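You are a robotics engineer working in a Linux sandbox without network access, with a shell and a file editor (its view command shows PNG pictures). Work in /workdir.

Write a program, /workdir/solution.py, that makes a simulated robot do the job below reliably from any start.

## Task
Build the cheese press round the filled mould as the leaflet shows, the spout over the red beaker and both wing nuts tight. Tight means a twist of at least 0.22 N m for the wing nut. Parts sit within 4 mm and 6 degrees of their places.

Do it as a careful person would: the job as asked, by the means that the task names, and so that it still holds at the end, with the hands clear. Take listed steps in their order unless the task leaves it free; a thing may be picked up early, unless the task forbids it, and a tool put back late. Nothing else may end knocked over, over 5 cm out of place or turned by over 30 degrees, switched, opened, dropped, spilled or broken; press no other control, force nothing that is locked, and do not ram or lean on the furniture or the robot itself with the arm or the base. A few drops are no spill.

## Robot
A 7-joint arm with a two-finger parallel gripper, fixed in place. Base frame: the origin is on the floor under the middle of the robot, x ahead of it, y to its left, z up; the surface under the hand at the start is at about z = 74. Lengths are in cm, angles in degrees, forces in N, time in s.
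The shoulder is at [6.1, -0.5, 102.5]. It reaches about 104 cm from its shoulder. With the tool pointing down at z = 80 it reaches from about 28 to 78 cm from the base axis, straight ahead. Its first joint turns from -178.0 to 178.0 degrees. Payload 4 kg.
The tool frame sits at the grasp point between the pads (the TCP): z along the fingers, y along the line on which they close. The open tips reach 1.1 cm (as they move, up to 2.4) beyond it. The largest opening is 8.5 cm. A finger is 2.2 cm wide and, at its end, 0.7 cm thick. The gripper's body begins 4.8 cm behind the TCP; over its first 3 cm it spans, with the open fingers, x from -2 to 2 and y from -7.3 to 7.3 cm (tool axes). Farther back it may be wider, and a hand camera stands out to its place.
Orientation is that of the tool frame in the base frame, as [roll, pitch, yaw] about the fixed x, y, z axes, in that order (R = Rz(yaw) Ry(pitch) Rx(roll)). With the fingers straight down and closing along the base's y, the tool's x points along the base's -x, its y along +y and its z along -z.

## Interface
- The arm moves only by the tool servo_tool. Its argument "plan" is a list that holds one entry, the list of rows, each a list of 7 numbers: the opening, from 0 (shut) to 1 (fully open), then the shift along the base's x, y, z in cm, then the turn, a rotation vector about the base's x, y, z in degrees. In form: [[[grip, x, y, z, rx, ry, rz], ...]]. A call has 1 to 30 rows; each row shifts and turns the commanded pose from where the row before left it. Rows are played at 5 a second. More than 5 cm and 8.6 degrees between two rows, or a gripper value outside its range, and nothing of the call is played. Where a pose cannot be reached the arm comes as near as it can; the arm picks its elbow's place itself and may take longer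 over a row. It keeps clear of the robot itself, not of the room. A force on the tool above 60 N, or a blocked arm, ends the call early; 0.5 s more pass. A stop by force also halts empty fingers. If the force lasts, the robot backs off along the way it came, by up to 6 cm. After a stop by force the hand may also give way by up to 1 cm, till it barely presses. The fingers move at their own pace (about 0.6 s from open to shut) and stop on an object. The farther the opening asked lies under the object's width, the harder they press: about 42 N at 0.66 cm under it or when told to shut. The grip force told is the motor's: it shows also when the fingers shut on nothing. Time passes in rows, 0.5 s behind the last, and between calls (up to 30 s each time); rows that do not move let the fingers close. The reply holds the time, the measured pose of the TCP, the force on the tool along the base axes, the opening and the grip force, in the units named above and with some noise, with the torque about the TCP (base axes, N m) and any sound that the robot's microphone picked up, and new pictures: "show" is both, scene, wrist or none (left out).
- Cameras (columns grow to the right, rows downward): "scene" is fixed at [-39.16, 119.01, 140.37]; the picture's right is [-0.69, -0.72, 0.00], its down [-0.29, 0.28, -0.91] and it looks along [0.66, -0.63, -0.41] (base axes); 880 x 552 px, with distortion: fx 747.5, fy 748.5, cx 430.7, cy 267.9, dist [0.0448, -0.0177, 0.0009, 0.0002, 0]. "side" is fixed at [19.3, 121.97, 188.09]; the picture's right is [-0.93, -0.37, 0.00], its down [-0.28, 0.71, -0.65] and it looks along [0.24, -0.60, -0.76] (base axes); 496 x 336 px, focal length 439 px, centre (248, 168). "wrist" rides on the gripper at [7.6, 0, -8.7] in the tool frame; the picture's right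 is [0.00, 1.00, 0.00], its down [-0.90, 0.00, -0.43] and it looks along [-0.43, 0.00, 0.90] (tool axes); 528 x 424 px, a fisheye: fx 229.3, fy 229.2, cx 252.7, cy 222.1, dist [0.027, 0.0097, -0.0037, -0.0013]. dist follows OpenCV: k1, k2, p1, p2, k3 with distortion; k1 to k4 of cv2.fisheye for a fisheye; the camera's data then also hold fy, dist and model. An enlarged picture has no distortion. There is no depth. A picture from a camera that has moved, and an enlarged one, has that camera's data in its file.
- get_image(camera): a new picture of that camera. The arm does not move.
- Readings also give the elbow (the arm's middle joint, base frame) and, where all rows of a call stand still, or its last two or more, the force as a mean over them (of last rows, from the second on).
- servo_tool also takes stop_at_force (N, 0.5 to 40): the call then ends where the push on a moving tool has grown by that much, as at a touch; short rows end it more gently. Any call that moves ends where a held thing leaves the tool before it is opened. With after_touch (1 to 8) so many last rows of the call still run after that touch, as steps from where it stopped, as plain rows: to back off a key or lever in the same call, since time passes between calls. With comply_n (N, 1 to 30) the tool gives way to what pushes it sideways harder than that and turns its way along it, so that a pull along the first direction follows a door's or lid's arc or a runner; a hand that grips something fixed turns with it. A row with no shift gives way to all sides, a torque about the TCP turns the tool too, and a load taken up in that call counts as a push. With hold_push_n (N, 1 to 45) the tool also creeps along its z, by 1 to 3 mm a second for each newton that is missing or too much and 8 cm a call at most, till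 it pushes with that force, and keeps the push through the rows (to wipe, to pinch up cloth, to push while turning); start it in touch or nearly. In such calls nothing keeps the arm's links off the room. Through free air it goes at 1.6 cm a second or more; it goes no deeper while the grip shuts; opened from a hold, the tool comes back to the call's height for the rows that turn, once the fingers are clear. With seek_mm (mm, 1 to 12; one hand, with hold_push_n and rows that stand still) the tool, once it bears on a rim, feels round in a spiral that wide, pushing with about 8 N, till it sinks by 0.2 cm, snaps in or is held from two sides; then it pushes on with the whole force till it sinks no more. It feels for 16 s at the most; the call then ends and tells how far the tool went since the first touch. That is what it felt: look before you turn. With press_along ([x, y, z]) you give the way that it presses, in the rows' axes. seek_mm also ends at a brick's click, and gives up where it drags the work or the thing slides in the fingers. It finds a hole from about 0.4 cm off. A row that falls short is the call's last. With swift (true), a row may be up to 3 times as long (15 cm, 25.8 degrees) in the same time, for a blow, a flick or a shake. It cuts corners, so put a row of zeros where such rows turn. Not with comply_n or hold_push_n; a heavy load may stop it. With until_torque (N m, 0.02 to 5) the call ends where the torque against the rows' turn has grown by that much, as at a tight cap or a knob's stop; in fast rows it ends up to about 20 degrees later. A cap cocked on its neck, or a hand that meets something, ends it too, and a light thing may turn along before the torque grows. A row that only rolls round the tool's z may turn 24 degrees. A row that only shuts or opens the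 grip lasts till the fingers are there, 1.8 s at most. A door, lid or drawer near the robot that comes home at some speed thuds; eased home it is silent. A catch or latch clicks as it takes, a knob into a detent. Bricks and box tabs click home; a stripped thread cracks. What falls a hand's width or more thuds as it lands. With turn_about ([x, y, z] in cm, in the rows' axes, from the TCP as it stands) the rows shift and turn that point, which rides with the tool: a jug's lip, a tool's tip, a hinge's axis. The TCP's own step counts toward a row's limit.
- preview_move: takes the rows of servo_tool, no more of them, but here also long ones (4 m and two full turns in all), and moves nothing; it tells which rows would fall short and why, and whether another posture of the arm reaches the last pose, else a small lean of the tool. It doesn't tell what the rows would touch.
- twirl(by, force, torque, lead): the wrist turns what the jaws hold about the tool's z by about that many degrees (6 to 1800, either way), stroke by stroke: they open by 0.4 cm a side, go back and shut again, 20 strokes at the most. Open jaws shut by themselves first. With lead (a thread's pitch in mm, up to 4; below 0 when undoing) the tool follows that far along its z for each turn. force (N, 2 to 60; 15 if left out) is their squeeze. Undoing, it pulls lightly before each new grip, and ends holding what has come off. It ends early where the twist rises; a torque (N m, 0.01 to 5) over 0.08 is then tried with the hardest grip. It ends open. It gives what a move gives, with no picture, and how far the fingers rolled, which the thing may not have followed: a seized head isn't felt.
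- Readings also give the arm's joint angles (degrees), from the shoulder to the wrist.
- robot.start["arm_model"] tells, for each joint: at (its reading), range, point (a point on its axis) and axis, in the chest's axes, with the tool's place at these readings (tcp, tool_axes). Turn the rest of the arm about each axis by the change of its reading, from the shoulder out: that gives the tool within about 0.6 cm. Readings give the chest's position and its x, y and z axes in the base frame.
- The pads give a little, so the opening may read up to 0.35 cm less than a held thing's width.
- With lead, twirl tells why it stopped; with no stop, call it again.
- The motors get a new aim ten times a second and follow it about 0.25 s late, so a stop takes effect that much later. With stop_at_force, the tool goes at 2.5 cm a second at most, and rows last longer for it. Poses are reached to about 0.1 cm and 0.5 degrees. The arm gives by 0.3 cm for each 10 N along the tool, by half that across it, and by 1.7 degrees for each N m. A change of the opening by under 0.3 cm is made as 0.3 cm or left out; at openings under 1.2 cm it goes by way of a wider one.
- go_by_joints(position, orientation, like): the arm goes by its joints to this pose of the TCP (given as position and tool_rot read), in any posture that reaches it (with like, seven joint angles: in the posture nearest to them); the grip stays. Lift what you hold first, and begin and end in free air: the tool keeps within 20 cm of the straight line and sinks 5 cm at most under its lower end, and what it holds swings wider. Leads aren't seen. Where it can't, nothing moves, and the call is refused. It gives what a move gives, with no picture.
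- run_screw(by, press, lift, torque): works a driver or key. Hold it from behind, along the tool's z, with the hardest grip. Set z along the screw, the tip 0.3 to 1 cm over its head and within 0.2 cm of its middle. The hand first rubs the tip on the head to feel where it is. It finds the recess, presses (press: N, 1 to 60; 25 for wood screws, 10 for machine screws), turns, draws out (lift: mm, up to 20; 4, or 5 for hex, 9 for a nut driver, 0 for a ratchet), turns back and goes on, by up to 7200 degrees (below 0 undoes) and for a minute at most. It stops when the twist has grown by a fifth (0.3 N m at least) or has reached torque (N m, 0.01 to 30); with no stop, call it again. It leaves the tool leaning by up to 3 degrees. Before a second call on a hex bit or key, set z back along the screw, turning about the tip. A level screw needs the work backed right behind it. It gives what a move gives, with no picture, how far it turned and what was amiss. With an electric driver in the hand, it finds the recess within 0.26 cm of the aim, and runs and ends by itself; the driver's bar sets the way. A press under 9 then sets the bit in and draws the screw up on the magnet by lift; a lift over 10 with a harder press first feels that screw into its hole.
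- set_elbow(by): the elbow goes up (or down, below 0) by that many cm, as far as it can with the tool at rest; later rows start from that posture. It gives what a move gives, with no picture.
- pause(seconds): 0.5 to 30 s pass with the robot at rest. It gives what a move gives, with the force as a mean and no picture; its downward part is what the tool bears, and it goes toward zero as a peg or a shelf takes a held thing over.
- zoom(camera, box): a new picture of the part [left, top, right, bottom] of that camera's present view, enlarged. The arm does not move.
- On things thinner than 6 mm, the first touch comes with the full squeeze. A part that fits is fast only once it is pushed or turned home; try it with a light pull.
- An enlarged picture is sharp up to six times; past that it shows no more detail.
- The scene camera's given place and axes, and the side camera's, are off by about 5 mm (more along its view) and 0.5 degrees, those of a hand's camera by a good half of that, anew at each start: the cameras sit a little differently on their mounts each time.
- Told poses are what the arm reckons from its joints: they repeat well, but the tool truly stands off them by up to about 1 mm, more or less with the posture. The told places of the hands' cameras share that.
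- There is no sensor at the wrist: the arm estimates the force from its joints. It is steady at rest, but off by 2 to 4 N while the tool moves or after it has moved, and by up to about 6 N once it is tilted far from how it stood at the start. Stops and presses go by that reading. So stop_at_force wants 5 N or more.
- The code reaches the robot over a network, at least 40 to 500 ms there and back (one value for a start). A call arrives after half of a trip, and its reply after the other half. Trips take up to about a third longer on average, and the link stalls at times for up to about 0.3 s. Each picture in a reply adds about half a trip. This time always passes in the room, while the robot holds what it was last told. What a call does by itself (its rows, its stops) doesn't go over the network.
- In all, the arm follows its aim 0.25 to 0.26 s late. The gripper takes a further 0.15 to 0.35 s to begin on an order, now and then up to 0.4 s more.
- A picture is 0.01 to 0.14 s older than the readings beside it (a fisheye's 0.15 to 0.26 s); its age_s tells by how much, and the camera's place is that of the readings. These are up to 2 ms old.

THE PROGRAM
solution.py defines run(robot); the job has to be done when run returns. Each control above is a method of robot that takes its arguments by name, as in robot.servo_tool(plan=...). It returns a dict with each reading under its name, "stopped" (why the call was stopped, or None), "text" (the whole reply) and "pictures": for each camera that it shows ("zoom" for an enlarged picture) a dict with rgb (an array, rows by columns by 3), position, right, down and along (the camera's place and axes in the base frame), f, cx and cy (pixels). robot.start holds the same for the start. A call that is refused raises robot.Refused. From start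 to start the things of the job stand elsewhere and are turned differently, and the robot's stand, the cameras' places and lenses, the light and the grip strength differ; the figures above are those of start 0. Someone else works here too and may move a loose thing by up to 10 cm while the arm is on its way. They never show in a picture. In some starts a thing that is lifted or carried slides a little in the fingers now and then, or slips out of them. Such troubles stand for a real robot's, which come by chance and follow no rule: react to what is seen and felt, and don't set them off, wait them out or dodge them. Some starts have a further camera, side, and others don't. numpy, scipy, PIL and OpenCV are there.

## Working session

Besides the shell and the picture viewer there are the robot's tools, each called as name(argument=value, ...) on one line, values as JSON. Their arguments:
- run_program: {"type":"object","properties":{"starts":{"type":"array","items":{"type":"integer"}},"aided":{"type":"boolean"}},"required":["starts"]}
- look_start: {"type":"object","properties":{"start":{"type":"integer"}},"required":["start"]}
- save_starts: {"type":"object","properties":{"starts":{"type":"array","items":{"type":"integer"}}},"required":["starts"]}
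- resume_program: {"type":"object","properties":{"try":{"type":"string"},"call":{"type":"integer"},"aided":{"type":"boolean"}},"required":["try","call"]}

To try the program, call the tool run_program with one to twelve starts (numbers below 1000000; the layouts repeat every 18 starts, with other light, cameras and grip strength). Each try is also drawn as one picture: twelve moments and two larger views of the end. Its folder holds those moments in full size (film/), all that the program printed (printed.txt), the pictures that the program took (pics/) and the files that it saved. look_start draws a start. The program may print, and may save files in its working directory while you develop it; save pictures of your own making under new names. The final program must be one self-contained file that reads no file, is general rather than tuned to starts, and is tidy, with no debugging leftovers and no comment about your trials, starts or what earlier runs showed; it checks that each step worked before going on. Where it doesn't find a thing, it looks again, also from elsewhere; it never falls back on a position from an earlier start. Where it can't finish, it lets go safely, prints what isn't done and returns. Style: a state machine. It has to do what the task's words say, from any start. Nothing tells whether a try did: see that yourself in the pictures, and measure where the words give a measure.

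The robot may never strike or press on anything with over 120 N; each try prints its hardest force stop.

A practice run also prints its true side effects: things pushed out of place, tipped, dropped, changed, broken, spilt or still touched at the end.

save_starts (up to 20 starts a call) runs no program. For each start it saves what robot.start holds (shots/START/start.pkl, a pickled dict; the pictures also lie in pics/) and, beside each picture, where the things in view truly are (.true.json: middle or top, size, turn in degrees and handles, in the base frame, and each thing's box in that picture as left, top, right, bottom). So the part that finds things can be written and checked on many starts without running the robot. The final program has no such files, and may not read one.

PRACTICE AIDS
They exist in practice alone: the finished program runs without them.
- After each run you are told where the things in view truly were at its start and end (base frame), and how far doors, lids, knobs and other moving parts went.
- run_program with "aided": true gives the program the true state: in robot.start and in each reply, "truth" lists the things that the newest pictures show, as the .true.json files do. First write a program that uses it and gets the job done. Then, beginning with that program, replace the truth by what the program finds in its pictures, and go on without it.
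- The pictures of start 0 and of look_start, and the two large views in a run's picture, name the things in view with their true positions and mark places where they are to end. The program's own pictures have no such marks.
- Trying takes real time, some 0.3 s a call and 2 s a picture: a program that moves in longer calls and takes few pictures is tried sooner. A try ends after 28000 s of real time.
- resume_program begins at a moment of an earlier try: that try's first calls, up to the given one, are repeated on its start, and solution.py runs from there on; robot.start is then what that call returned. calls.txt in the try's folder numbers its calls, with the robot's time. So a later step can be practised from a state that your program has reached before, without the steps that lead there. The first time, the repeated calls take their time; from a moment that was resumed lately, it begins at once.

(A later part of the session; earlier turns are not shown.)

```bash
cd /workdir; ls; wc -l src/*.py dev/*.py
```

```text
__pycache__
build.sh
dev
pics
runs
shots
solution.py
src
src_v1
start0
v
   233 src/a_geom.py
   195 src/b_view.py
    67 src/c_hand.py
   247 src/d_arm.py
   144 src/e_parts.py
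    62 src/f_sight.py
   152 src/g_plan.py
   165 src/h_bench.py
   259 src/j_job.py
    58 dev/ba.py
    75 dev/dbg.py
    34 dev/e1.py
    44 dev/e2.py
    44 dev/e2x.py
    16 dev/e3.py
    23 dev/e4.py
    36 dev/fing.py
    20 dev/fing2.py
    22 dev/fing3.py
    49 dev/lib.py
   105 dev/lib0.py
    21 dev/m1.py
    46 dev/m2.py
    28 dev/m3.py
    36 dev/meas.py
    12 dev/mont.py
     0 dev/none.py
     8 dev/sh.py
    12 dev/show.py
    13 dev/t1.py
    26 dev/t2.py
    18 dev/t3.py
    66 dev/t4.py
    29 dev/t5.py
    12 dev/t6.py
    10 dev/t7.py
  2387 total
```

```bash
cd /workdir; cat src/a_geom.py src/c_hand.py src/d_arm.py
```

```text
from functools import cached_property, lru_cache

import cv2
import numpy as np
from scipy.sparse.csgraph import dijkstra
from scipy.spatial.transform import Rotation

UP = np.array([0.0, 0.0, 1.0])


# ---------------------------------------------------------------- geometry

def vec(*values):
    return np.array(values, float)


def norm(v):
    return float(np.linalg.norm(v))


def unit(v):
    return v / np.maximum(np.linalg.norm(v, axis=-1, keepdims=True), 1e-9)


def wrap(angle, period=360.0):
    return (angle + period / 2) % period - period / 2


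def heading(v):
    return float(np.degrees(np.arctan2(v[1], v[0])))


def toward(azimuth):
    return vec(np.cos(np.radians(azimuth)), np.sin(np.radians(azimuth)), 0)


def turn(*rotvec):
    return Rotation.from_rotvec(rotvec, degrees=True).as_matrix()


def rotvec_of(R):
    return Rotation.from_matrix(R).as_rotvec(degrees=True)


class Pose:
    """A rigid frame: origin p, axes R."""

    def __init__(self, p, R=None):
        self.p = np.array(p, float)
        self.R = np.eye(3) if R is None else R

    def __matmul__(self, other):
        if isinstance(other, Pose):
            return Pose(self.R @ other.p + self.p, self.R @ other.R)
        return np.asarray(other, float) @ self.R.T + self.p

    def inv(self):
        return Pose(-self.R.T @ self.p, self.R.T)

    def moved(self, shift):
        return Pose(self.p + shift, self.R)

    @property
    def yaw(self):
        return heading(self.R[:, 0])

    @property
    def lean(self):
        return float(np.degrees(np.arccos(np.clip(self.R[2, 2], -1, 1))))


def upright(p, yaw=0.0):
    return Pose(p, turn(0, 0, yaw))


# Edges are arrays of rows [point, tangent].

def segment(a, b, count=None):
    a, b = np.array(a, float), np.array(b, float)
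    count = count or int(np.ceil(4.5 * np.sqrt(norm(b - a))))
    points = a + np.outer((np.arange(count) + 0.5) / count, b - a)
    return np.hstack([points, np.tile(unit(b - a), (count, 1))])


def circle(radius, z, centre=(0, 0)):
    count = int(36 * np.sqrt(radius))
    a = np.linspace(0, 2 * np.pi, count, endpoint=False)
    return np.c_[centre[0] + radius * np.cos(a), centre[1] + radius * np.sin(a), np.full(count, z),
                 -np.sin(a), np.cos(a), np.zeros(count)]


def placed(pose, edges):
    return np.hstack([pose @ edges[:, :3], edges[:, 3:] @ pose.R.T])


# ---------------------------------------------------------------- solids

SKIN = 0.04


class Solid:
    """A plane shape drawn out from z0 to z1 in a frame of its own."""

    def __init__(self, z0, z1, frame):
        self.z0, self.z1 = z0, z1
        self.frame = frame or Pose((0, 0, 0))
        self.into = self.frame.inv()

    def distance(self, points):
        local = self.into @ points
        side = self.side_distance(local[..., :2])
        level = np.maximum(self.z0 - local[..., 2], local[..., 2] - self.z1)
        return np.hypot(np.maximum(side, 0), np.maximum(level, 0)) + np.minimum(np.maximum(side, level), 0)

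    def hides(self, eye, points):
        """Which sight lines from the eye to the points pass through the solid."""
        eye = self.into @ eye
        sight = self.into @ points - eye
        rise = np.where(abs(sight[:, 2]) < 1e-9, 1e-9, sight[:, 2])
        a, b = (self.z0 + SKIN - eye[2]) / rise, (self.z1 - SKIN - eye[2]) / rise
        enter, leave = np.maximum(np.minimum(a, b), 0), np.minimum(np.maximum(a, b), 1)
        return (enter < leave) & self.crossed(eye[:2], sight[:, :2], enter, leave)

    def edges(self, eye):
        return placed(self.frame, np.vstack(self.lines(self.into @ eye)))

    @cached_property
    def points(self):
        return self.edges(vec(40, 30, 50))[:, :3]


class Tube(Solid):
    def __init__(self, outer, z0, z1, inner=0.0, frame=None):
        super().__init__(z0, z1, frame)
        self.outer, self.inner = outer, inner

    def side_distance(self, flat):
        radius = np.hypot(flat[..., 0], flat[..., 1])
        return np.maximum(radius - self.outer, self.inner - radius if self.inner else -np.inf)

    def crossed(self, eye, sight, enter, leave):
        nearest = np.clip(-(sight @ eye) / np.maximum((sight ** 2).sum(1), 1e-9), enter, leave)
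        near, first, last = (np.hypot(*(eye + t[:, None] * sight).T) for t in (nearest, enter, leave))
        return (near < self.outer - SKIN) & (np.maximum(first, last) > (self.inner and self.inner + SKIN))

    def lines(self, eye):
        lines = [circle(radius, z) for radius in (self.outer, self.inner) if radius for z in (self.z0, self.z1)]
        if norm(eye[:2]) > 1.1 * self.outer:
            half = np.degrees(np.arccos(self.outer / norm(eye[:2])))
            for side in (-1, 1):
                foot = self.outer * toward(heading(eye) + side * half)
                lines.append(segment(foot + self.z0 * UP, foot + self.z1 * UP))
        return lines


class Prism(Solid):
    """A convex polygon, its corners given anticlockwise."""

    def __init__(self, corners, z0, z1, frame=None):
        super().__init__(z0, z1, frame)
        self.corners = np.array(corners, float)
        self.normals = unit(np.roll(self.corners, -1, 0) - self.corners)[:, ::-1] * [1, -1]
        self.offsets = (self.normals * self.corners).sum(1)

    def side_distance(self, flat):
        return (flat @ self.normals.T - self.offsets).max(-1)

    def crossed(self, eye, sight, enter, leave):
        outward = sight @ self.normals.T
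        t = (self.offsets - SKIN - self.normals @ eye) / np.where(abs(outward) < 1e-9, 1e-9, outward)
        inward = outward <= -1e-9
        return np.maximum(enter, np.where(inward, t, 0).max(1)) < np.minimum(leave, np.where(inward, 1, t).min(1))

    def lines(self, eye):
        lines = []
        for a, b in zip(self.corners, np.roll(self.corners, -1, 0)):
            lines += [segment((*a, z), (*b, z)) for z in (self.z0, self.z1)]
            if len(self.corners) == 4:
                lines.append(segment((*a, self.z0), (*a, self.z1)))
        return lines


def box(x0, x1, y0, y1, z0, z1):
    return Prism([(x0, y0), (x1, y0), (x1, y1), (x0, y1)], z0, z1)


class Shape:
    """Solids that move together. Marks are further edges on them; faint solids show no clear edges."""

    def __init__(self, solids, marks=(), faint=()):
        self.solids, self.marks, self.clear = solids + list(faint), list(marks), solids

    @cached_property
    def points(self):
        return np.vstack([solid.points for solid in self.solids])

    @cached_property
    def bounds(self):
        return self.points.min(0), self.points.max(0)

    def distance(self, points):
        return np.min([solid.distance(points) for solid in self.solids], axis=0)

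    def hides(self, eye, points):
        return np.any([np.zeros(len(points), bool)] + [solid.hides(eye, points) for solid in self.solids], axis=0)

    def edges(self, eye):
        """The edges that the eye sees."""
        edges = np.vstack([solid.edges(eye) for solid in self.clear] + self.marks)
        return edges[~self.hides(eye, edges[:, :3])]


class Thing:
    """A shape at a pose. It can stand in a larger shape like a solid."""

    def __init__(self, kind, pose):
        self.kind, self.pose = kind, pose

    @property
    def points(self):
        return self.pose @ self.kind.points

    def distance(self, points):
        return self.kind.distance(self.pose.inv() @ points)

    def hides(self, eye, points):
        into = self.pose.inv()
        return self.kind.hides(into @ eye, into @ points)

    def edges(self, eye):
        return placed(self.pose, self.kind.edges(self.pose.inv() @ eye))


# ---------------------------------------------------------------- the hand

FULL_OPENING = 8.54
PAD_HALF_WIDTH = 1.1


def tip_reach(opening):
    """How far the finger tips stand beyond the TCP at this opening."""
    return np.sqrt(5.75 ** 2 - (opening / 2 - 0.57) ** 2) - 3.3


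def hand_axes(azimuth, tilt=0.0):
    """Fingers down with the camera toward the azimuth; a tilt points the fingers that way too."""
    return turn(0, 0, azimuth) @ turn(0, -tilt, 0) @ np.diag([1.0, -1.0, -1.0])


def hand_azimuth(R):
    return heading(R[:, 1]) + 90


def pad_edges():
    """The edges of the fully open pads that the hand's camera sees."""
    parts = []
    for side in (-1, 1):
        face, rubber, back = side * (FULL_OPENING / 2 + vec(0, 0.155, 0.662))
        parts += [segment((1.1, rubber, -2.4), (1.1, rubber, 0.6), 20),
                  segment((1.1, back, -2.4), (1.1, back, -0.3), 14),
                  segment((1.1, rubber, -2.657), (1.1, back, -2.657), 10),
                  segment((-1.1, face, -2.0), (-1.1, face, 0.6), 20),
                  segment((-0.6, face, 1.1), (0.6, face, 1.1), 14),
                  segment((1.0, rubber, 0.879), (1.0, back, 0.879), 10)]
    return np.vstack(parts)


@lru_cache(maxsize=None)
def hand_shape(opening):
    """The hand in the tool frame, as far as it stands in its camera's way."""
    tip, half = tip_reach(opening), opening / 2
    solids = [box(-4, 2.15, -4.2, 4.2, -14, -4.65)]
    for side in (-1, 1):
        for x, inner, outer, rear, front in ((1.21, half - 0.1, half + 0.79, tip - 3.9, tip + 0.1),
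                                             (0.89, half, half + 1.49, tip - 3.9, tip - 0.36),
                                             (2.15, half - 0.14, half + 4.0, -9.0, tip - 3.45),
                                             (2.15, half / 2, half + 0.1, -9.0, tip - 5.0)):
            solids.append(box(-x, x, *sorted((side * inner, side * outer)), rear, front))
    return Shape(solids)


@lru_cache(maxsize=None)
def hand_spheres(opening):
    """The hand and wrist as rows [centre, radius] in the tool frame; all but the pads have some margin."""
    tip, half = tip_reach(opening), opening / 2
    swing = tip - 1.1
    rows = [(0, 0, -z, 3.9) for z in (11, 14, 17)] + [(0, 0, -z, 4.8) for z in (21, 26, 31)]
    rows += [(0, y, z, 2.1) for y in (-1.7, 0, 1.7) for z in (-6.8, -8.5)]
    rows += [(-4.6, y, z, 1.4) for y in (-0.9, 0.9) for z in (-8.5, -9.7, -10.9)]
    rows += [(8.1, 0, -9.6, 2.3), (5.4, 0, -11.2, 1.2)] + [(6.2, y, -14.6, 2.0) for y in (-2.8, 0, 2.8)]
    pads = []
    for side in (-1, 1):
        pads += [(x, side * (half + 0.35), tip - z, 0.35) for x in (-0.75, 0, 0.75) for z in (0.35, 1.1, 2, 3.2)]
        pads += [(0, side * (half + 0.65), tip - z, 0.75) for z in (1.3, 2.3, 3.3)]
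        for x in (-0.9, 0.9):
            rows += [(x * 1.3, side * (half + 0.8), tip - 4.4, 0.9), (x, side * (half + 2.4), tip - 5.0, 0.85),
                     (x, side * (half / 2 + 4.3), 1.4 * swing - 6.9, 0.85), (x, side * 6.1, 2 * swing - 8.7, 0.85)]
    return np.vstack([pads, np.add(rows, (0, 0, 0, 0.3))])


# ---------------------------------------------------------------- the arm

class Setback(Exception):
    """A step did not go as it should; the state machine decides what follows."""


class Arm:
    """Moves, grips and takes pictures, and knows which poses it can reach."""

    def __init__(self, robot):
        self.robot = robot
        start = robot.start
        points = np.array(start["arm_model"]["point"])
        self.shoulder = vec(*start["chest position"]) + vec(*points[0, :2], points[1, 2])
        self.upper, self.fore = norm(points[3] - points[1]), norm(points[5] - points[3])
        self.hand = norm(start["arm_model"]["tcp"] - points[5])
        self.lens = start["pictures"]["wrist"]
        self.opening, self.offset = FULL_OPENING, Pose((0, 0, 0))
        self.read(start)
        self.aim = self.tool
        self.told_mount = self.tool.inv() @ camera_of(self.lens)
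        self.mount = self.told_mount

    def read(self, reply):
        self.reply = reply
        told = Pose(reply["position"], Rotation.from_euler("xyz", reply["tool_rot"], degrees=True).as_matrix())
        self.tool = told @ self.offset
        self.width, self.joints = reply["width"], vec(*reply["joint angles"])
        self.force, self.torque = vec(*reply["contact_force"]), vec(*reply["torque"])
        return reply

    # reach

    def bearing(self, point):
        return heading(point - self.shoulder)

    def posture(self, points, axes, bend=1):
        """Wrist, elbow and joint angles for arrays of tool poses, with the elbow on top.

        The wrist can be bent either way for the same pose: bend is the sign of the sixth joint."""
        wrist = points - self.hand * axes[:, :, 2]
        span = np.linalg.norm(wrist - self.shoulder, axis=1)
        line = unit(wrist - self.shoulder)
        left = unit(np.cross(UP, line))
        cosine = np.clip((self.upper ** 2 + span ** 2 - self.fore ** 2) / (2 * self.upper * span), -1, 1)[:, None]
        upper = cosine * line + np.sqrt(1 - cosine ** 2) * np.cross(line, left)
        elbow = self.shoulder + self.upper * upper
        fore = unit(wrist - elbow)
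        hinge = bend * unit(np.cross(fore, axes[:, :, 2]) + 1e-6 * left)

        def angle(a, b, axis):
            return np.degrees(np.arctan2((np.cross(a, b) * axis).sum(-1), (a * b).sum(-1)))

        joints = np.c_[np.degrees(np.arctan2(line[:, 1], line[:, 0])), angle(UP, upper, left), 0 * span,
                       angle(upper, fore, left), -angle(left, hinge, fore), angle(fore, axes[:, :, 2], hinge),
                       -angle(hinge, -axes[:, :, 1], axes[:, :, 2])]
        return wrist, elbow, joints

    def joints_at(self, pose, bend):
        return self.posture(pose.p[None], pose.R[None], bend)[2][0]

    def bend(self):
        """The way in which the wrist is bent now."""
        return min((1, -1), key=lambda bend: norm((self.joints - self.joints_at(self.tool, bend))[4:]))

    def slack(self, points, axes, bend=1):
        """How far each tool pose is inside the arm's limits, in about cm; below 0 it is out of reach."""
        wrist, _, joints = self.posture(points, axes, bend)
        span = np.linalg.norm(wrist - self.shoulder, axis=1)
        return np.min([self.upper + self.fore - 0.7 - span, span - 26.5,
                       ([140, 113, 155] - abs(joints[:, 4:])).min(1) / 4], axis=0)

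    def slack_at(self, pose, bend=1):
        return float(self.slack(pose.p[None], pose.R[None], bend)[0])

    def roll(self):
        """About how far the last joint has turned the hand from the arm's bearing, where it tells."""
        return self.joints[6] if abs(self.joints[4]) < 90 else None

    def between(self, a, b, step, degrees, roll=None):
        """Poses from a to b, as arrays. Long ways arch round the shoulder, and the hand turns the
        way round that the last joint allows; roll is that joint's angle at a, if known."""
        start, end = self.bearing(a.p), self.bearing(b.p)
        first, last = start + wrap(hand_azimuth(a.R) - start), end + wrap(hand_azimuth(b.R) - end)
        if roll is not None:
            first += 360 * round((start + roll - first) / 360)
        level = turn(0, 0, -first) @ a.R
        lean = rotvec_of(turn(0, 0, -last) @ b.R @ level.T)
        radii = [norm((pose.p - self.shoulder)[:2]) for pose in (a, b)]
        arches = norm((b.p - a.p)[:2]) > 12
        length = norm(b.p - a.p)
        if arches:
            length = norm(vec(np.radians(end - start) * max(radii), radii[1] - radii[0], b.p[2] - a.p[2]))
        count = int(max(1, np.ceil(length / step), np.ceil(np.hypot(last - first, norm(lean)) / degrees)))
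        t = np.linspace(0, 1, count + 1)[:, None]
        axes = (Rotation.from_rotvec((first + t * (last - first)) * UP, degrees=True)
                * Rotation.from_rotvec(t * lean, degrees=True)).as_matrix() @ level
        points = a.p + t * (b.p - a.p)
        if arches:
            angle = np.radians(start + t * (end - start))
            points[:, :2] = self.shoulder[:2] + (radii[0] + t * np.diff(radii)) * np.c_[np.cos(angle), np.sin(angle)]
        return points, axes

    # motion

    def play(self, points, axes, rest=0, **options):
        """Leads the tool through the poses. Gives whether a stop ended it early."""
        grip = self.opening / FULL_OPENING
        turns = Rotation.from_matrix(axes[1:] @ axes[:-1].transpose(0, 2, 1)).as_rotvec(degrees=True)
        shifts = np.diff(points + axes @ self.offset.inv().p, axis=0)
        rows = np.c_[np.full(len(turns), grip), shifts, turns].tolist() + [[grip] + [0.0] * 6] * rest
        for first in range(0, len(rows), 30):
            reply = self.read(self.robot.servo_tool(plan=[rows[first:first + 30]], **options))
            if reply["stopped"] or "out of reach" in reply["text"]:
                self.aim = self.tool
                if "row's line" in (reply["stopped"] or ""):
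                    line = unit(points[-1] - points[0])
                    self.aim = Pose(points[0] + line * (line @ (self.tool.p - points[0])), axes[-1])
                return True
        self.aim = Pose(points[-1], axes[-1])
        return False

    def move(self, *goals, step=3.5, degrees=8.2, **options):
        """Moves from goal to goal, halting briefly at each. Gives whether a stop ended it early."""
        legs = [self.between(a, b, step, degrees, None if index else self.roll())
                for index, (a, b) in enumerate(zip((self.aim,) + goals, goals))]
        return self.play(np.vstack([leg[0] for leg in legs]), np.vstack([leg[1] for leg in legs]), **options)

    def go(self, *goals, **options):
        """Moves through free air, where the arm's reading tells how well it follows its aim."""
        if self.move(*goals, rest=2, **options):
            raise Setback("the arm was stopped on its way: " + (self.reply["stopped"] or "out of reach"))
        twist = rotvec_of(self.tool.R @ self.aim.R.T)
        self.aim = Pose((self.aim.p + 2 * self.tool.p) / 3, turn(*(twist / 2)) @ self.aim.R)

    def settle(self, goal):
        """Goes to a near goal and corrects till the tool reads as being there."""
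        for _ in range(3):
            self.go(goal, step=1.2)
            if norm(self.tool.p - goal.p) < 0.025:
                break

    def feel(self, goal, force, step, enough=0.0):
        """Moves toward the goal till something holds the tool up. Gives how far short it stays."""
        short = np.inf
        while self.move(goal, step=step, stop_at_force=force):
            before, short = short, norm(self.aim.p - goal.p)
            if short < enough or short > before - 0.12:
                return short
        return 0.0

    def raise_elbow(self):
        top = self.posture(self.tool.p[None], self.tool.R[None])[1][0]
        if norm(self.reply["elbow"] - top) > 14:
            self.read(self.robot.set_elbow(by=30))
            self.aim = self.tool

    def rebend(self, goal, bend):
        """Goes by the joints to a pose high over the table, with the wrist bent as it will be at the goal."""
        joints = self.joints_at(goal, bend)
        out, left = toward(joints[0]), toward(joints[0] + 90)
        axes = turn(*left * (105 - joints[1] - joints[3])) @ goal.R
        joints[[1, 3]] = 8, 97
        wrist = self.shoulder + self.upper * turn(*left * 8) @ UP + self.fore * turn(*left * 15) @ out
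        self.read(self.robot.go_by_joints(position=(wrist + self.hand * axes[:, 2]).tolist(), like=joints.tolist(),
                                          orientation=Rotation.from_matrix(axes).as_euler("xyz", degrees=True).tolist()))
        self.aim = self.tool

    def pause(self, seconds):
        self.read(self.robot.pause(seconds=seconds))

    def grip(self, opening):
        self.opening = float(np.clip(opening, 0, FULL_OPENING))
        self.read(self.robot.servo_tool(plan=[[[self.opening / FULL_OPENING] + [0.0] * 6]]))

    # pictures

    def zoom(self, box):
        height, width = self.lens["rgb"].shape[:2]
        box = np.clip(np.round(box), 0, [width, height, width, height]).astype(int).tolist()
        picture = self.robot.zoom(camera="wrist", box=box)["pictures"]["zoom"]
        self.tool = camera_of(picture) @ self.told_mount.inv() @ self.offset
        camera, hand = self.sight(self.tool)
        return View(picture, camera, [hand])

    def look_at(self, points, margin):
        """An enlarged picture that holds these points, as far as it can, with a margin in cm."""
        local = (self.tool @ self.mount).inv() @ np.atleast_2d(points)
        ahead = unit(local)[:, 2] > 0.55
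        local = local[ahead] if ahead.any() else vec(0, 0, 3 * margin + 1)[None]
        ring = margin * np.array([toward(a) for a in range(0, 360, 45)])
        local = (local[:, None] + ring).reshape(-1, 3)
        lens = self.lens
        matrix = np.array([[lens["f"], 0, lens["cx"]], [0, lens["fy"], lens["cy"]], [0, 0, 1]])
        pixels = cv2.fisheye.distortPoints((local[:, :2] / local[:, 2:])[None], matrix, vec(*lens["dist"]))[0]
        low, high = pixels.min(0), pixels.max(0)
        half = np.clip((high - low) / 2, 30, 190)
        return self.zoom([*((low + high) / 2 - half), *((low + high) / 2 + half)])

    def sight(self, tool):
        """Where the camera is with the tool at this pose, and the hand that stands in its way."""
        return tool @ self.mount, Thing(hand_shape(round(self.width, 1)), tool)

    def sees(self, points, tool, obstacles=()):
        """Which of the points the camera would see with the tool at this pose."""
        camera, hand = self.sight(tool)
        seen = unit(camera.inv() @ points)[:, 2] > 0.62
        for thing in [hand, *obstacles]:
            seen[seen] = ~thing.hides(camera.p, points[seen])
        return seen

    def calibrate_camera(self):
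        """Finds where the hand's camera truly sits from the edges of the open pads."""
        edges = pad_edges()
        pads = Shape([], [edges])
        views = [self.look_at(self.tool @ edges[edges[:, 1] * side > 0, :3], 1.1) for side in (-1, 1)]
        for view in views:
            view.camera, view.hand = self.mount, []
        shifts = (lattice(0.8, 0.8, 1.0, step=0.06) * [1, 1, 2]) @ self.mount.R.T
        pose = best_shift(views, pads, Pose((0, 0, 0)), shifts, 0.05)
        pose, support = fit_pose(views, pads, pose, vec(1, 1, 1, 0.4, 0.4, 0.4), reaches=(0.13, 0.08, 0.05, 0.035))
        if support > 0.75:
            self.mount = pose.inv() @ self.mount
        return support > 0.75

    def calibrate_tool(self, views, shape, pose):
        """Finds how the hand stands off its told pose, from views of an upright shape. Gives the shape's pose."""
        def stood(x):
            return pose @ upright(x[6:9], x[9])

        def posed(x, view):
            tool = view.hand[0].pose
            return tool @ nudge(x).inv() @ tool.inv() @ stood(x)

        spread = vec(0.1, 0.1, 0.15, 0.2, 0.2, 0.2, 0.3, 0.3, 0.2, 1)
        best, support = adjust(views, shape, posed, np.zeros(10), spread, (), (0.5, 0.3, 0.15, 0.08, 0.06))
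        if support < 0.6:
            raise Setback("the pictures of the base do not agree")
        self.offset, self.aim, self.tool = (frame @ nudge(best) for frame in (self.offset, self.aim, self.tool))
        return stood(best)


def camera_of(picture):
    u, _, v = np.linalg.svd(np.transpose([picture["right"], picture["down"], picture["along"]]))
    return Pose(picture["position"], u @ v)
```

```bash
cd /workdir; cat src/e_parts.py src/f_sight.py src/g_plan.py
```

```text
# ---------------------------------------------------------------- the parts

ROD_X, ROD_RADIUS, ROD_TOP = 10.0, 0.39, 23.0
BOARD_TOP = 4.72
NUT_SPAN = 4.5
STANDING = Pose((0, 0, 0))


class Kind(Shape):
    """A part's shape, standing on z = 0, with its colour and the period of its turns about z."""

    def __init__(self, name, colour, period, solids, marks=(), faint=()):
        super().__init__(solids, marks, faint)
        self.name, self.colour, self.period = name, colour, period
        self.radius, self.height = np.hypot(*self.points[:, :2].T).max(), self.points[:, 2].max()
        self.area = cv2.contourArea(cv2.convexHull(self.points[:, :2].astype(np.float32)))
        self.rests, self.holds = [STANDING], []

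    @cached_property
    def spheres(self):
        """Rows [centre, radius] that roughly fill the part."""
        step = 1.5 if self.radius > 3 else 0.8
        low, high = self.bounds
        points = lattice(*(high - low + step) / 2, step=step) + (low + high) / 2
        radii = np.minimum(step / 2, 0.35 - self.distance(points))
        edge = self.points[::1 + len(self.points) // 80]
        return np.vstack([np.c_[points, radii][radii > -0.2], np.c_[edge, np.zeros(len(edge))]])

    def twins(self, pose):
        """The poses in which the part looks just as in this one."""
        return [pose @ upright((0, 0, 0), yaw) for yaw in range(0, 360, self.period or 15)]


class Hold:
    """Where the tool stands in a part's frame to grip it, and how much that way is disliked."""

    def __init__(self, tool, width, gap, cost):
        self.tool, self.width, self.opening, self.cost = tool, width, width + gap, cost


def holds(spot, azimuths, low, high, width, gap, best_tilt, cost=0.0):
    """Holds on an upright face at the spot, with the pads between the heights low and high."""
    pad = lattice(PAD_HALF_WIDTH + 0.01, 0, 1.21, step=0.1) + (tip_reach(width) - 1.2) * UP
    found = []
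    for azimuth in azimuths:
        for tilt in (-30, -22, -14, -6, 2, 10, 18, 26, 34, 42, 50, 56, 60, 64, 68):
            axes = hand_axes(azimuth, tilt)
            points = pad @ axes.T
            height = low - points[:, 2].min()
            middle = points[points[:, 2] + height < high].mean(0)
            tool = Pose((spot[0] - middle[0], spot[1] - middle[1], height), axes)
            found.append(Hold(tool, width, gap, cost + ((tilt - best_tilt) / 22) ** 2))
    return found


def lying_nut_holds():
    """Holds across the wing tips that keep the fingers off the table, whether the nut lies or stands."""
    found = []
    for lean in range(20, 71, 10):
        for side in (-1, 1):
            along = turn(-lean, 0, 0) @ vec(0, -1, 0) * [1, 1, -1]
            axes = np.transpose([np.cross((side, 0, 0), along), (side, 0, 0), along])
            corners = np.array([(x, 0, tip_reach(NUT_SPAN)) for x in (-PAD_HALF_WIDTH, PAD_HALF_WIDTH)]) @ axes.T
            tool = Pose(vec(0, -0.68, 0.25) - corners.min(0), axes)
            found.append(Hold(tool, NUT_SPAN, 1.8, ((lean - 45) / 30) ** 2))
    return found


def at(x, y):
    return Pose((x, y, 0))


def bar(name, colour, half_width, thickness, hole):
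    return Kind(name, colour, 180, [box(-12.47, 12.47, -half_width, half_width, 0, thickness)],
                [circle(hole, thickness, (x, 0)) for x in (-ROD_X, 0, ROD_X)])


def wing(yaw):
    corners = [(0.8, 0.2), (2.1, 0.78), (2.25, 2.0), (2.17, 2.23), (1.95, 2.35), (1.42, 2.35), (0.8, 1.34)]
    return Prism(corners, -0.2, 0.2, Pose((0, 0, 0), turn(0, 0, yaw) @ turn(90, 0, 0)))


BASE = Kind("base", "light wood", 360,
            [box(-13.5, 13.5, -8.5, 8.5, 0, BOARD_TOP), box(-4.2, 4.2, -16, -8.3, 0, 1.3)]
            + [Tube(ROD_RADIUS, 4, ROD_TOP, frame=at(x, 0)) for x in (-ROD_X, ROD_X)],
            [circle(7.36, BOARD_TOP), circle(2.96, 1.3, (0, -12.1))]
            + [circle(0.31, ROD_TOP + 0.1, (x, 0)) for x in (-ROD_X, ROD_X)])
BEAKER = Kind("beaker", "red", 0, [Tube(2.8, 0, 3.52, 2.49), Tube(2.6, 0, 0.36)], [circle(2.47, 0.37)])
PAN = Kind("pan", "pale", 360, [Tube(7.16, 0, 2.22, 6.93), Tube(7.0, 0, 0.31),
                                Tube(0.37, 7.0, 10.55, frame=Pose((0, 0, 1.26), turn(90, 0, 0)))])
PLATE = Kind("draining plate", "blue", 180,
             [Tube(6.72, 0, 0.78), Tube(5.29, 0.6, 1.1, 5.1),
              box(5.84, 6.33, -1.18, 1.18, 0.6, 4.15), box(-6.33, -5.84, -1.18, 1.18, 0.6, 4.15)])
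MOULD = Kind("mould", "pale", 0, [Tube(5.0, 0, 6.52, 4.68), Tube(4.8, 0.1, 4.2)])
FOLLOWER = Kind("follower", "pale", 0, [Tube(4.6, 0, 1.16)], faint=[Tube(1.1, 1.0, 3.6)])
PUSHER = Kind("pusher", "light wood", 0, [Tube(2.2, 0, 3.27)])
PRESSURE_BAR = bar("pressure bar", "light wood", 1.99, 1.7, 0.47)
TOP_BAR = bar("top bar", "dark wood", 1.96, 1.56, 0.52)
CUP = Kind("spring cup", "black", 0, [Tube(1.495, 0, 1.14, 1.27), Tube(1.35, 0, 0.2, 0.45)])
SPRING = Kind("spring", "pale", 0, [Tube(1.06, 0.1, 3.48, 0.83)])
WASHER = Kind("washer", "brass", 0, [Tube(1.19, 0, 0.68, 0.45)])
NUT = Kind("wing nut", "pale", 180, [Tube(0.86, 0, 1.4, 0.41), wing(0), wing(180)])
GAUGE = Kind("gauge rod", "red", 0, [Tube(0.79, 8.3, 9.75), Tube(0.37, 0, 8.4)])
HOLDER = Kind("gauge holder", "dark wood", 90, [box(-2.48, 2.48, -2.48, 2.48, 0, 3.45)])

NUT.rests = [STANDING, Pose((0, 1.1, 0.88), turn(90, 0, 0))]

BEAKER.holds = holds((0, 0), [0], 1.1, 3.6, 5.6, 2.2, 20) + holds((-0.3, 0), [0], 1.7, 3.6, 5.6, 1.6, 20, cost=1)
PAN.holds = [hold for angle in range(-60, 241, 15)
             for hold in holds(7.05 * toward(angle), [angle - 90, angle + 90], 0.7, 2.2, 0.3, 2.1, 5)]
PLATE.holds = (holds((6.1, 0), [-90, 90], 1.7, 4.2, 0.5, 1.9, 10)
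               + holds((6.1, 0), [0, 180], 1.6, 4.2, 2.4, 2.0, 10, cost=0.5))
MOULD.holds = holds((4.85, 0), [-90, 90], 4.55, 6.6, 0.3, 2.1, 5)
FOLLOWER.holds = holds((0, 0), [0], 1.5, 3.6, 2.2, 2.0, 20)
PUSHER.holds = holds((0, 0), [0], 0.9, 3.4, 4.4, 2.0, 20)
for _bar in (PRESSURE_BAR, TOP_BAR):
    _bar.holds = [hold for x in (-6, -4, -2, 0, 2, 4, 6) for low, gap, cost in ((0.25, 1.8, 0), (0.7, 1.1, 1))
                  for hold in holds((x, 0), [0], low, _bar.height, 4.0, gap, 15, cost + (x / 3) ** 2)]
CUP.holds = holds((0, 0), [0], 0.18, 1.2, 3.0, 1.8, 34)
SPRING.holds = holds((0, 0), [0], 1.3, 3.5, 2.2, 1.8, 34)
WASHER.holds = holds((0, 0), [0], 0.12, 0.8, 2.4, 1.8, 30)
NUT.holds = holds((0, 0), [90], 0.5, 2.35, NUT_SPAN, 1.8, 26)
GAUGE.holds = holds((0, 0), [0], 8.0, 9.8, 1.6, 1.8, 18)
LYING_NUT_HOLDS = lying_nut_holds()


class Step:
    """A part of the leaflet: its place on the base, the height of the mouth that takes it, and how far
    that mouth may be from its own place."""

    def __init__(self, kind, x, y, z, mouth=ROD_TOP + 0.1, play=0.07):
        self.kind, self.place, self.depth, self.play = kind, vec(x, y, z), mouth - z, play


def pair(kind, z):
    return [Step(kind, x, 0, z) for x in (-ROD_X, ROD_X)]


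STEPS = [Step(BEAKER, 0, -12.1, 0.9, 1.3), Step(PAN, 0, 0, 4.3, BOARD_TOP), Step(PLATE, 0, 0, 4.7, 6.55, 0.2),
         Step(MOULD, 0, 0, 5.4, 5.9, 0.25), Step(FOLLOWER, 0, 0, 9.6, 12.05, 0.3), Step(PUSHER, 0, 0, 10.8, 13.2, 0.3),
         Step(PRESSURE_BAR, 0, 0, 14.2), *pair(CUP, 16.0), *pair(SPRING, 16.25), Step(TOP_BAR, 0, 0, 19.85),
         *pair(WASHER, 21.45)]


# ---------------------------------------------------------------- finding things

LYING = vec(0.5, 0.5, 0.01, 0.01, 0.01, 4)


def match_outline(view, field, kind, pixel, level):
    """The score and pose with which the kind's silhouette fits the field best near the pixel.

    The field is 1 on the kind's colour, -1 on bare table and 0 elsewhere."""
    middle = view.on_level(pixel, level)
    cell = float(np.clip(kind.radius / 16, 0.12, 0.6))
    slant = norm((middle - view.camera.p)[:2]) / (view.camera.p[2] - level)
    half = int((kind.radius + min(kind.height, 9) * min(slant, 1.5) / 2) / cell) + 5
    slide = int(max(1.5, 0.6 * kind.radius) / cell)
    side = np.arange(-half - slide, half + slide + 1) * cell
    ground = middle + np.dstack([*np.meshgrid(side, side), np.zeros((len(side),) * 2)])
    found = cv2.remap(field, view.project(ground).astype(np.float32), None, cv2.INTER_LINEAR)
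    window = ground[slide:-slide, slide:-slide]
    best = (-1.0, None)
    for rest in kind.rests:
        period = kind.period if rest is STANDING else 360
        height = min(np.ptp((rest @ kind.points)[:, 2]), 5)
        spot = view.on_level(pixel, level + height / 2) * [1, 1, 0] + level * UP
        for yaw in np.arange(0, period or 1, 5 if kind.radius > 5 else 10):
            pose = upright(spot, yaw) @ rest
            into = pose.inv()
            inside = kind.hides(into @ view.camera.p, into @ window.reshape(-1, 3)).reshape(window.shape[:2])
            around = (cv2.dilate(inside.astype(np.uint8), np.ones((7, 7))) > 0) & ~inside
            if inside.any() and around.any():
                template = (inside / inside.sum() - around / around.sum()).astype(np.float32) / 2
                _, score, _, (column, row) = cv2.minMaxLoc(cv2.matchTemplate(found, template, cv2.TM_CCORR))
                if score > best[0]:
                    best = (score, pose.moved(vec(column - slide, row - slide, 0) * cell))
    return best


def sightings(view, kinds, level, known):
    """Things of these kinds that stand on the level and are not among the known ones.

    Gives (merit, thing) for each, the best first; silhouette and edges count 1 each at the most."""
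    free = ~view.covered(view.hand + list(known))
    table = view.colours["table"] & free
    found = []
    for colour in sorted({kind.colour for kind in kinds}):
        mask = view.colours[colour] & free
        field = mask.astype(np.float32) - (table & ~mask)
        closed = cv2.morphologyEx(mask.astype(np.uint8), cv2.MORPH_CLOSE, np.ones((5, 5)))
        _, labels, stats, pixels = cv2.connectedComponentsWithStats(closed)
        for label in np.flatnonzero(stats[1:, 4] > 25) + 1:
            if view.rays(pixels[label])[2] > -0.35:
                continue
            area = stats[label, 4] / view.pixels_per_cm(view.on_level(pixels[label], level + 1)) ** 2
            rivals = [kind for kind in kinds if kind.colour == colour and 0.3 < area / kind.area < 4.5]
            border = cv2.dilate((labels == label).astype(np.uint8), np.ones((9, 9))) > (labels == label)
            for kind in rivals if table[border].mean() > 0.2 else ():
                score, pose = match_outline(view, field, kind, pixels[label], level)
                if score > 0.48:
                    pose, support = fit_pose([view], kind, pose, LYING, known, reaches=(0.5, 0.25, 0.12, 0.07))
                    found.append((score + support, Thing(kind, pose)))
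    return sorted(found, key=lambda sighting: -sighting[0])


# ---------------------------------------------------------------- planning

LIFT = 4.0
REGRASP_COST = 8.0


class Transfer:
    """One carry: the hold, the part's poses at both ends, and how far the hand rises over each."""

    def __init__(self, hold, start, finish):
        self.hold, self.cost, self.final = hold, hold.cost + start[0] + finish[0], True
        (self.source, self.lift), (self.target, self.entry) = start[1:], finish[1:]


def cheapest(transfers):
    return min(filter(None, transfers), key=lambda transfer: transfer.cost, default=None)


class Planner:
    """Finds holds and routes that the arm can reach and that touch none of the obstacles."""

    def __init__(self, arm, level, obstacles):
        self.arm, self.level, self.obstacles = arm, level, obstacles

    def gaps(self, centres, radii):
        """How far each sphere is from the table and the obstacles; exact up to 4 cm."""
        radii = np.broadcast_to(radii, centres.shape[:-1])
        gaps = centres[..., 2] - self.level - radii
        low, high = (centres - radii[..., None]).min((0, 1)) - 4, (centres + radii[..., None]).max((0, 1)) + 4
        for thing in self.obstacles:
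            first, last = thing.kind.bounds
            middle, half = thing.pose @ ((first + last) / 2), abs(thing.pose.R) @ (last - first) / 2
            if np.all(middle + half > low) and np.all(middle - half < high):
                near = (abs(centres - middle) - half).max(-1) < radii + 4
                gaps[near] = np.minimum(gaps[near], thing.distance(centres[near]) - radii[near])
        return gaps

    def clearance(self, points, axes, spheres):
        """For each tool pose, the least gap of the forearm and of the spheres that ride with the tool."""
        wrist, elbow, _ = self.arm.posture(points, axes)
        forearm = wrist[:, None] + vec(0.25, 0.5, 0.75)[:, None] * (elbow - wrist)[:, None]
        centres = np.hstack([points[:, None] + spheres[:, :3] @ axes.transpose(0, 2, 1), forearm])
        return self.gaps(centres, np.r_[spheres[:, 3], 6.5, 7.5, 8.5]).min(1)

    def is_free(self, pose, spheres, margin):
        reached = max(self.arm.slack_at(pose, bend) for bend in (1, -1)) > 0
        return reached and self.clearance(pose.p[None], pose.R[None], spheres)[0] > margin

    # holds

    def rate(self, poses, hold, rise):
        """The cost of each of the part's poses for this hold, with the hand coming from rise above it."""
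        tools = [pose @ hold.tool for pose in poses]
        points, axes = np.array([tool.p for tool in tools]), np.array([tool.R for tool in tools])
        usual, reverse = (np.minimum(self.arm.slack(points, axes, bend), self.arm.slack(points + rise * UP, axes, bend))
                          for bend in (1, -1))
        slack = np.where(usual > 0, usual, reverse)
        costs = np.full(len(poses), np.inf)
        rows = np.flatnonzero((slack > 0) & (axes[:, 2, 2] < -0.3))
        if len(rows):
            heights = np.r_[0, np.linspace(1, rise, 2 + int(rise / 2))]
            column = (points[rows, None] + heights[:, None] * UP).reshape(-1, 3)
            gaps = self.clearance(column, np.repeat(axes[rows], len(heights), 0), hand_spheres(hold.opening))
            gaps = gaps.reshape(len(rows), -1)
            _, _, _, _, twist, bend, roll = self.arm.posture(points[rows], axes[rows])[2].T
            cost = (5 * np.maximum(0, 1.1 - gaps[:, 1:].min(1)) + 0.4 * np.maximum(0, 3 - slack[rows])
                    + (roll / 130) ** 2 + (twist / 130) ** 2 + 0.08 * np.maximum(0, 30 - bend))
            costs[rows] = np.where(gaps.min(1) > 0.05, cost, np.inf)
        return costs

    @staticmethod
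    def rise(kind, pose, hold, least):
        """How far the hand has to rise from the hold till the fingers are over the part."""
        tips = (pose @ hold.tool @ hand_spheres(hold.opening)[:, :3])[:, 2].min()
        return max(least, (pose @ kind.points)[:, 2].max() - tips + 1.6)

    def ends(self, kind, pose, holds, least):
        """For each hold that works on the part at this pose: its cost, the pose's best twin and the hand's rise."""
        poses, found = kind.twins(pose), {}
        for hold in holds:
            rise = self.rise(kind, pose, hold, least)
            costs = self.rate(poses, hold, rise)
            if np.isfinite(costs.min()):
                found[hold] = (costs.min(), poses[costs.argmin()], rise)
        return found

    @staticmethod
    def join(starts, finishes):
        return cheapest(Transfer(hold, start, finishes[hold]) for hold, start in starts.items() if hold in finishes)

    def transfer(self, part, seat, depth, spots):
        """The best way to take the part toward its seat: at once, or to one of the spots for a new hold."""
        kind = part.kind
        starts = self.ends(kind, part.pose, kind.holds, LIFT)
        finishes = self.ends(kind, seat, kind.holds, depth + 1.2)
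        best = self.join(starts, finishes)
        for spot in spots:
            if best and best.cost < REGRASP_COST + 1:
                break
            first = self.join(starts, self.ends(kind, spot, starts, LIFT))
            second = first and self.join(self.ends(kind, spot, finishes, LIFT), finishes)
            if second:
                first.cost, first.final = first.cost + second.cost + REGRASP_COST, False
                best = cheapest([best, first])
        return best

    # routes

    def route(self, start, goal, spheres):
        """Poses by way of which the tool gets to the goal, the goal included, with the wrist bent as it is."""
        arm, bend = self.arm, self.arm.bend()
        nodes = [start, goal]
        for end in (start, goal):
            out, left = toward(arm.bearing(end.p)), toward(arm.bearing(end.p) + 90)
            nodes += [end.moved(a * out + b * left + c * UP) for c in (0, 5, 11, 19)
                      for a, b in ((0, 0), (-8, 0), (-17, 0), (8, 0), (-4, 11), (-4, -11)) if a or b or c]
        for bearing in np.linspace(arm.bearing(start.p), arm.bearing(goal.p), 3):
            for axes in arm.between(start, goal, 1e3, 70)[1]:
                nodes += [Pose(arm.shoulder * [1, 1, 0] + radius * toward(bearing) + (self.level + height) * UP, axes)
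                          for radius, height in ((38, 22), (50, 22), (40, 33), (55, 33))]
        points, axes = np.array([node.p for node in nodes]), np.array([node.R for node in nodes])
        room, slack = self.clearance(points, axes, spheres), arm.slack(points, axes, bend)
        for wanted in (3.0, 1.0):
            keep = np.r_[0, 1, 2 + np.flatnonzero((room[2:] > min(wanted, max(room[:2].min(), 1.0))) & (slack[2:] > 0.5))]
            turns = np.einsum("aij,bij->ab", axes[keep], axes[keep])
            lengths = 6 + np.hypot(np.linalg.norm(points[keep, None] - points[keep], axis=2),
                                   np.degrees(np.arccos(np.clip((turns - 1) / 2, -1, 1))) / 2.5)
            checked = set()
            for _ in range(250):
                total, before = dijkstra(lengths, indices=0, return_predecessors=True)
                if not np.isfinite(total[1]):
                    break
                way = [1]
                while way[0]:
                    way.insert(0, before[way[0]])
                for a, b in zip(way, way[1:]):
                    if (a, b) not in checked:
                        leg = arm.between(nodes[keep[a]], nodes[keep[b]], 1.5, 6, None if a else arm.roll())
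                        away = np.linalg.norm(leg[0][:, None] - points[:2], axis=2)
                        allowed = np.minimum(room[:2] - 0.15, 0.7 * room[:2]) + 0.15 * wanted * np.maximum(0, away - 6)
                        needed = np.minimum(wanted, allowed.min(1))
                        twists = np.diff(arm.posture(*leg, bend)[2][:, 4])
                        if (np.any(arm.slack(*leg, bend)[1:] < min(0, slack[0])) or np.any(abs(twists) > 25)
                                or np.any(self.clearance(*leg, spheres) < needed)):
                            lengths[a, b] = 0
                            break
                        checked.add((a, b))
                else:
                    return [nodes[keep[index]] for index in way[1:]]
        return None
```

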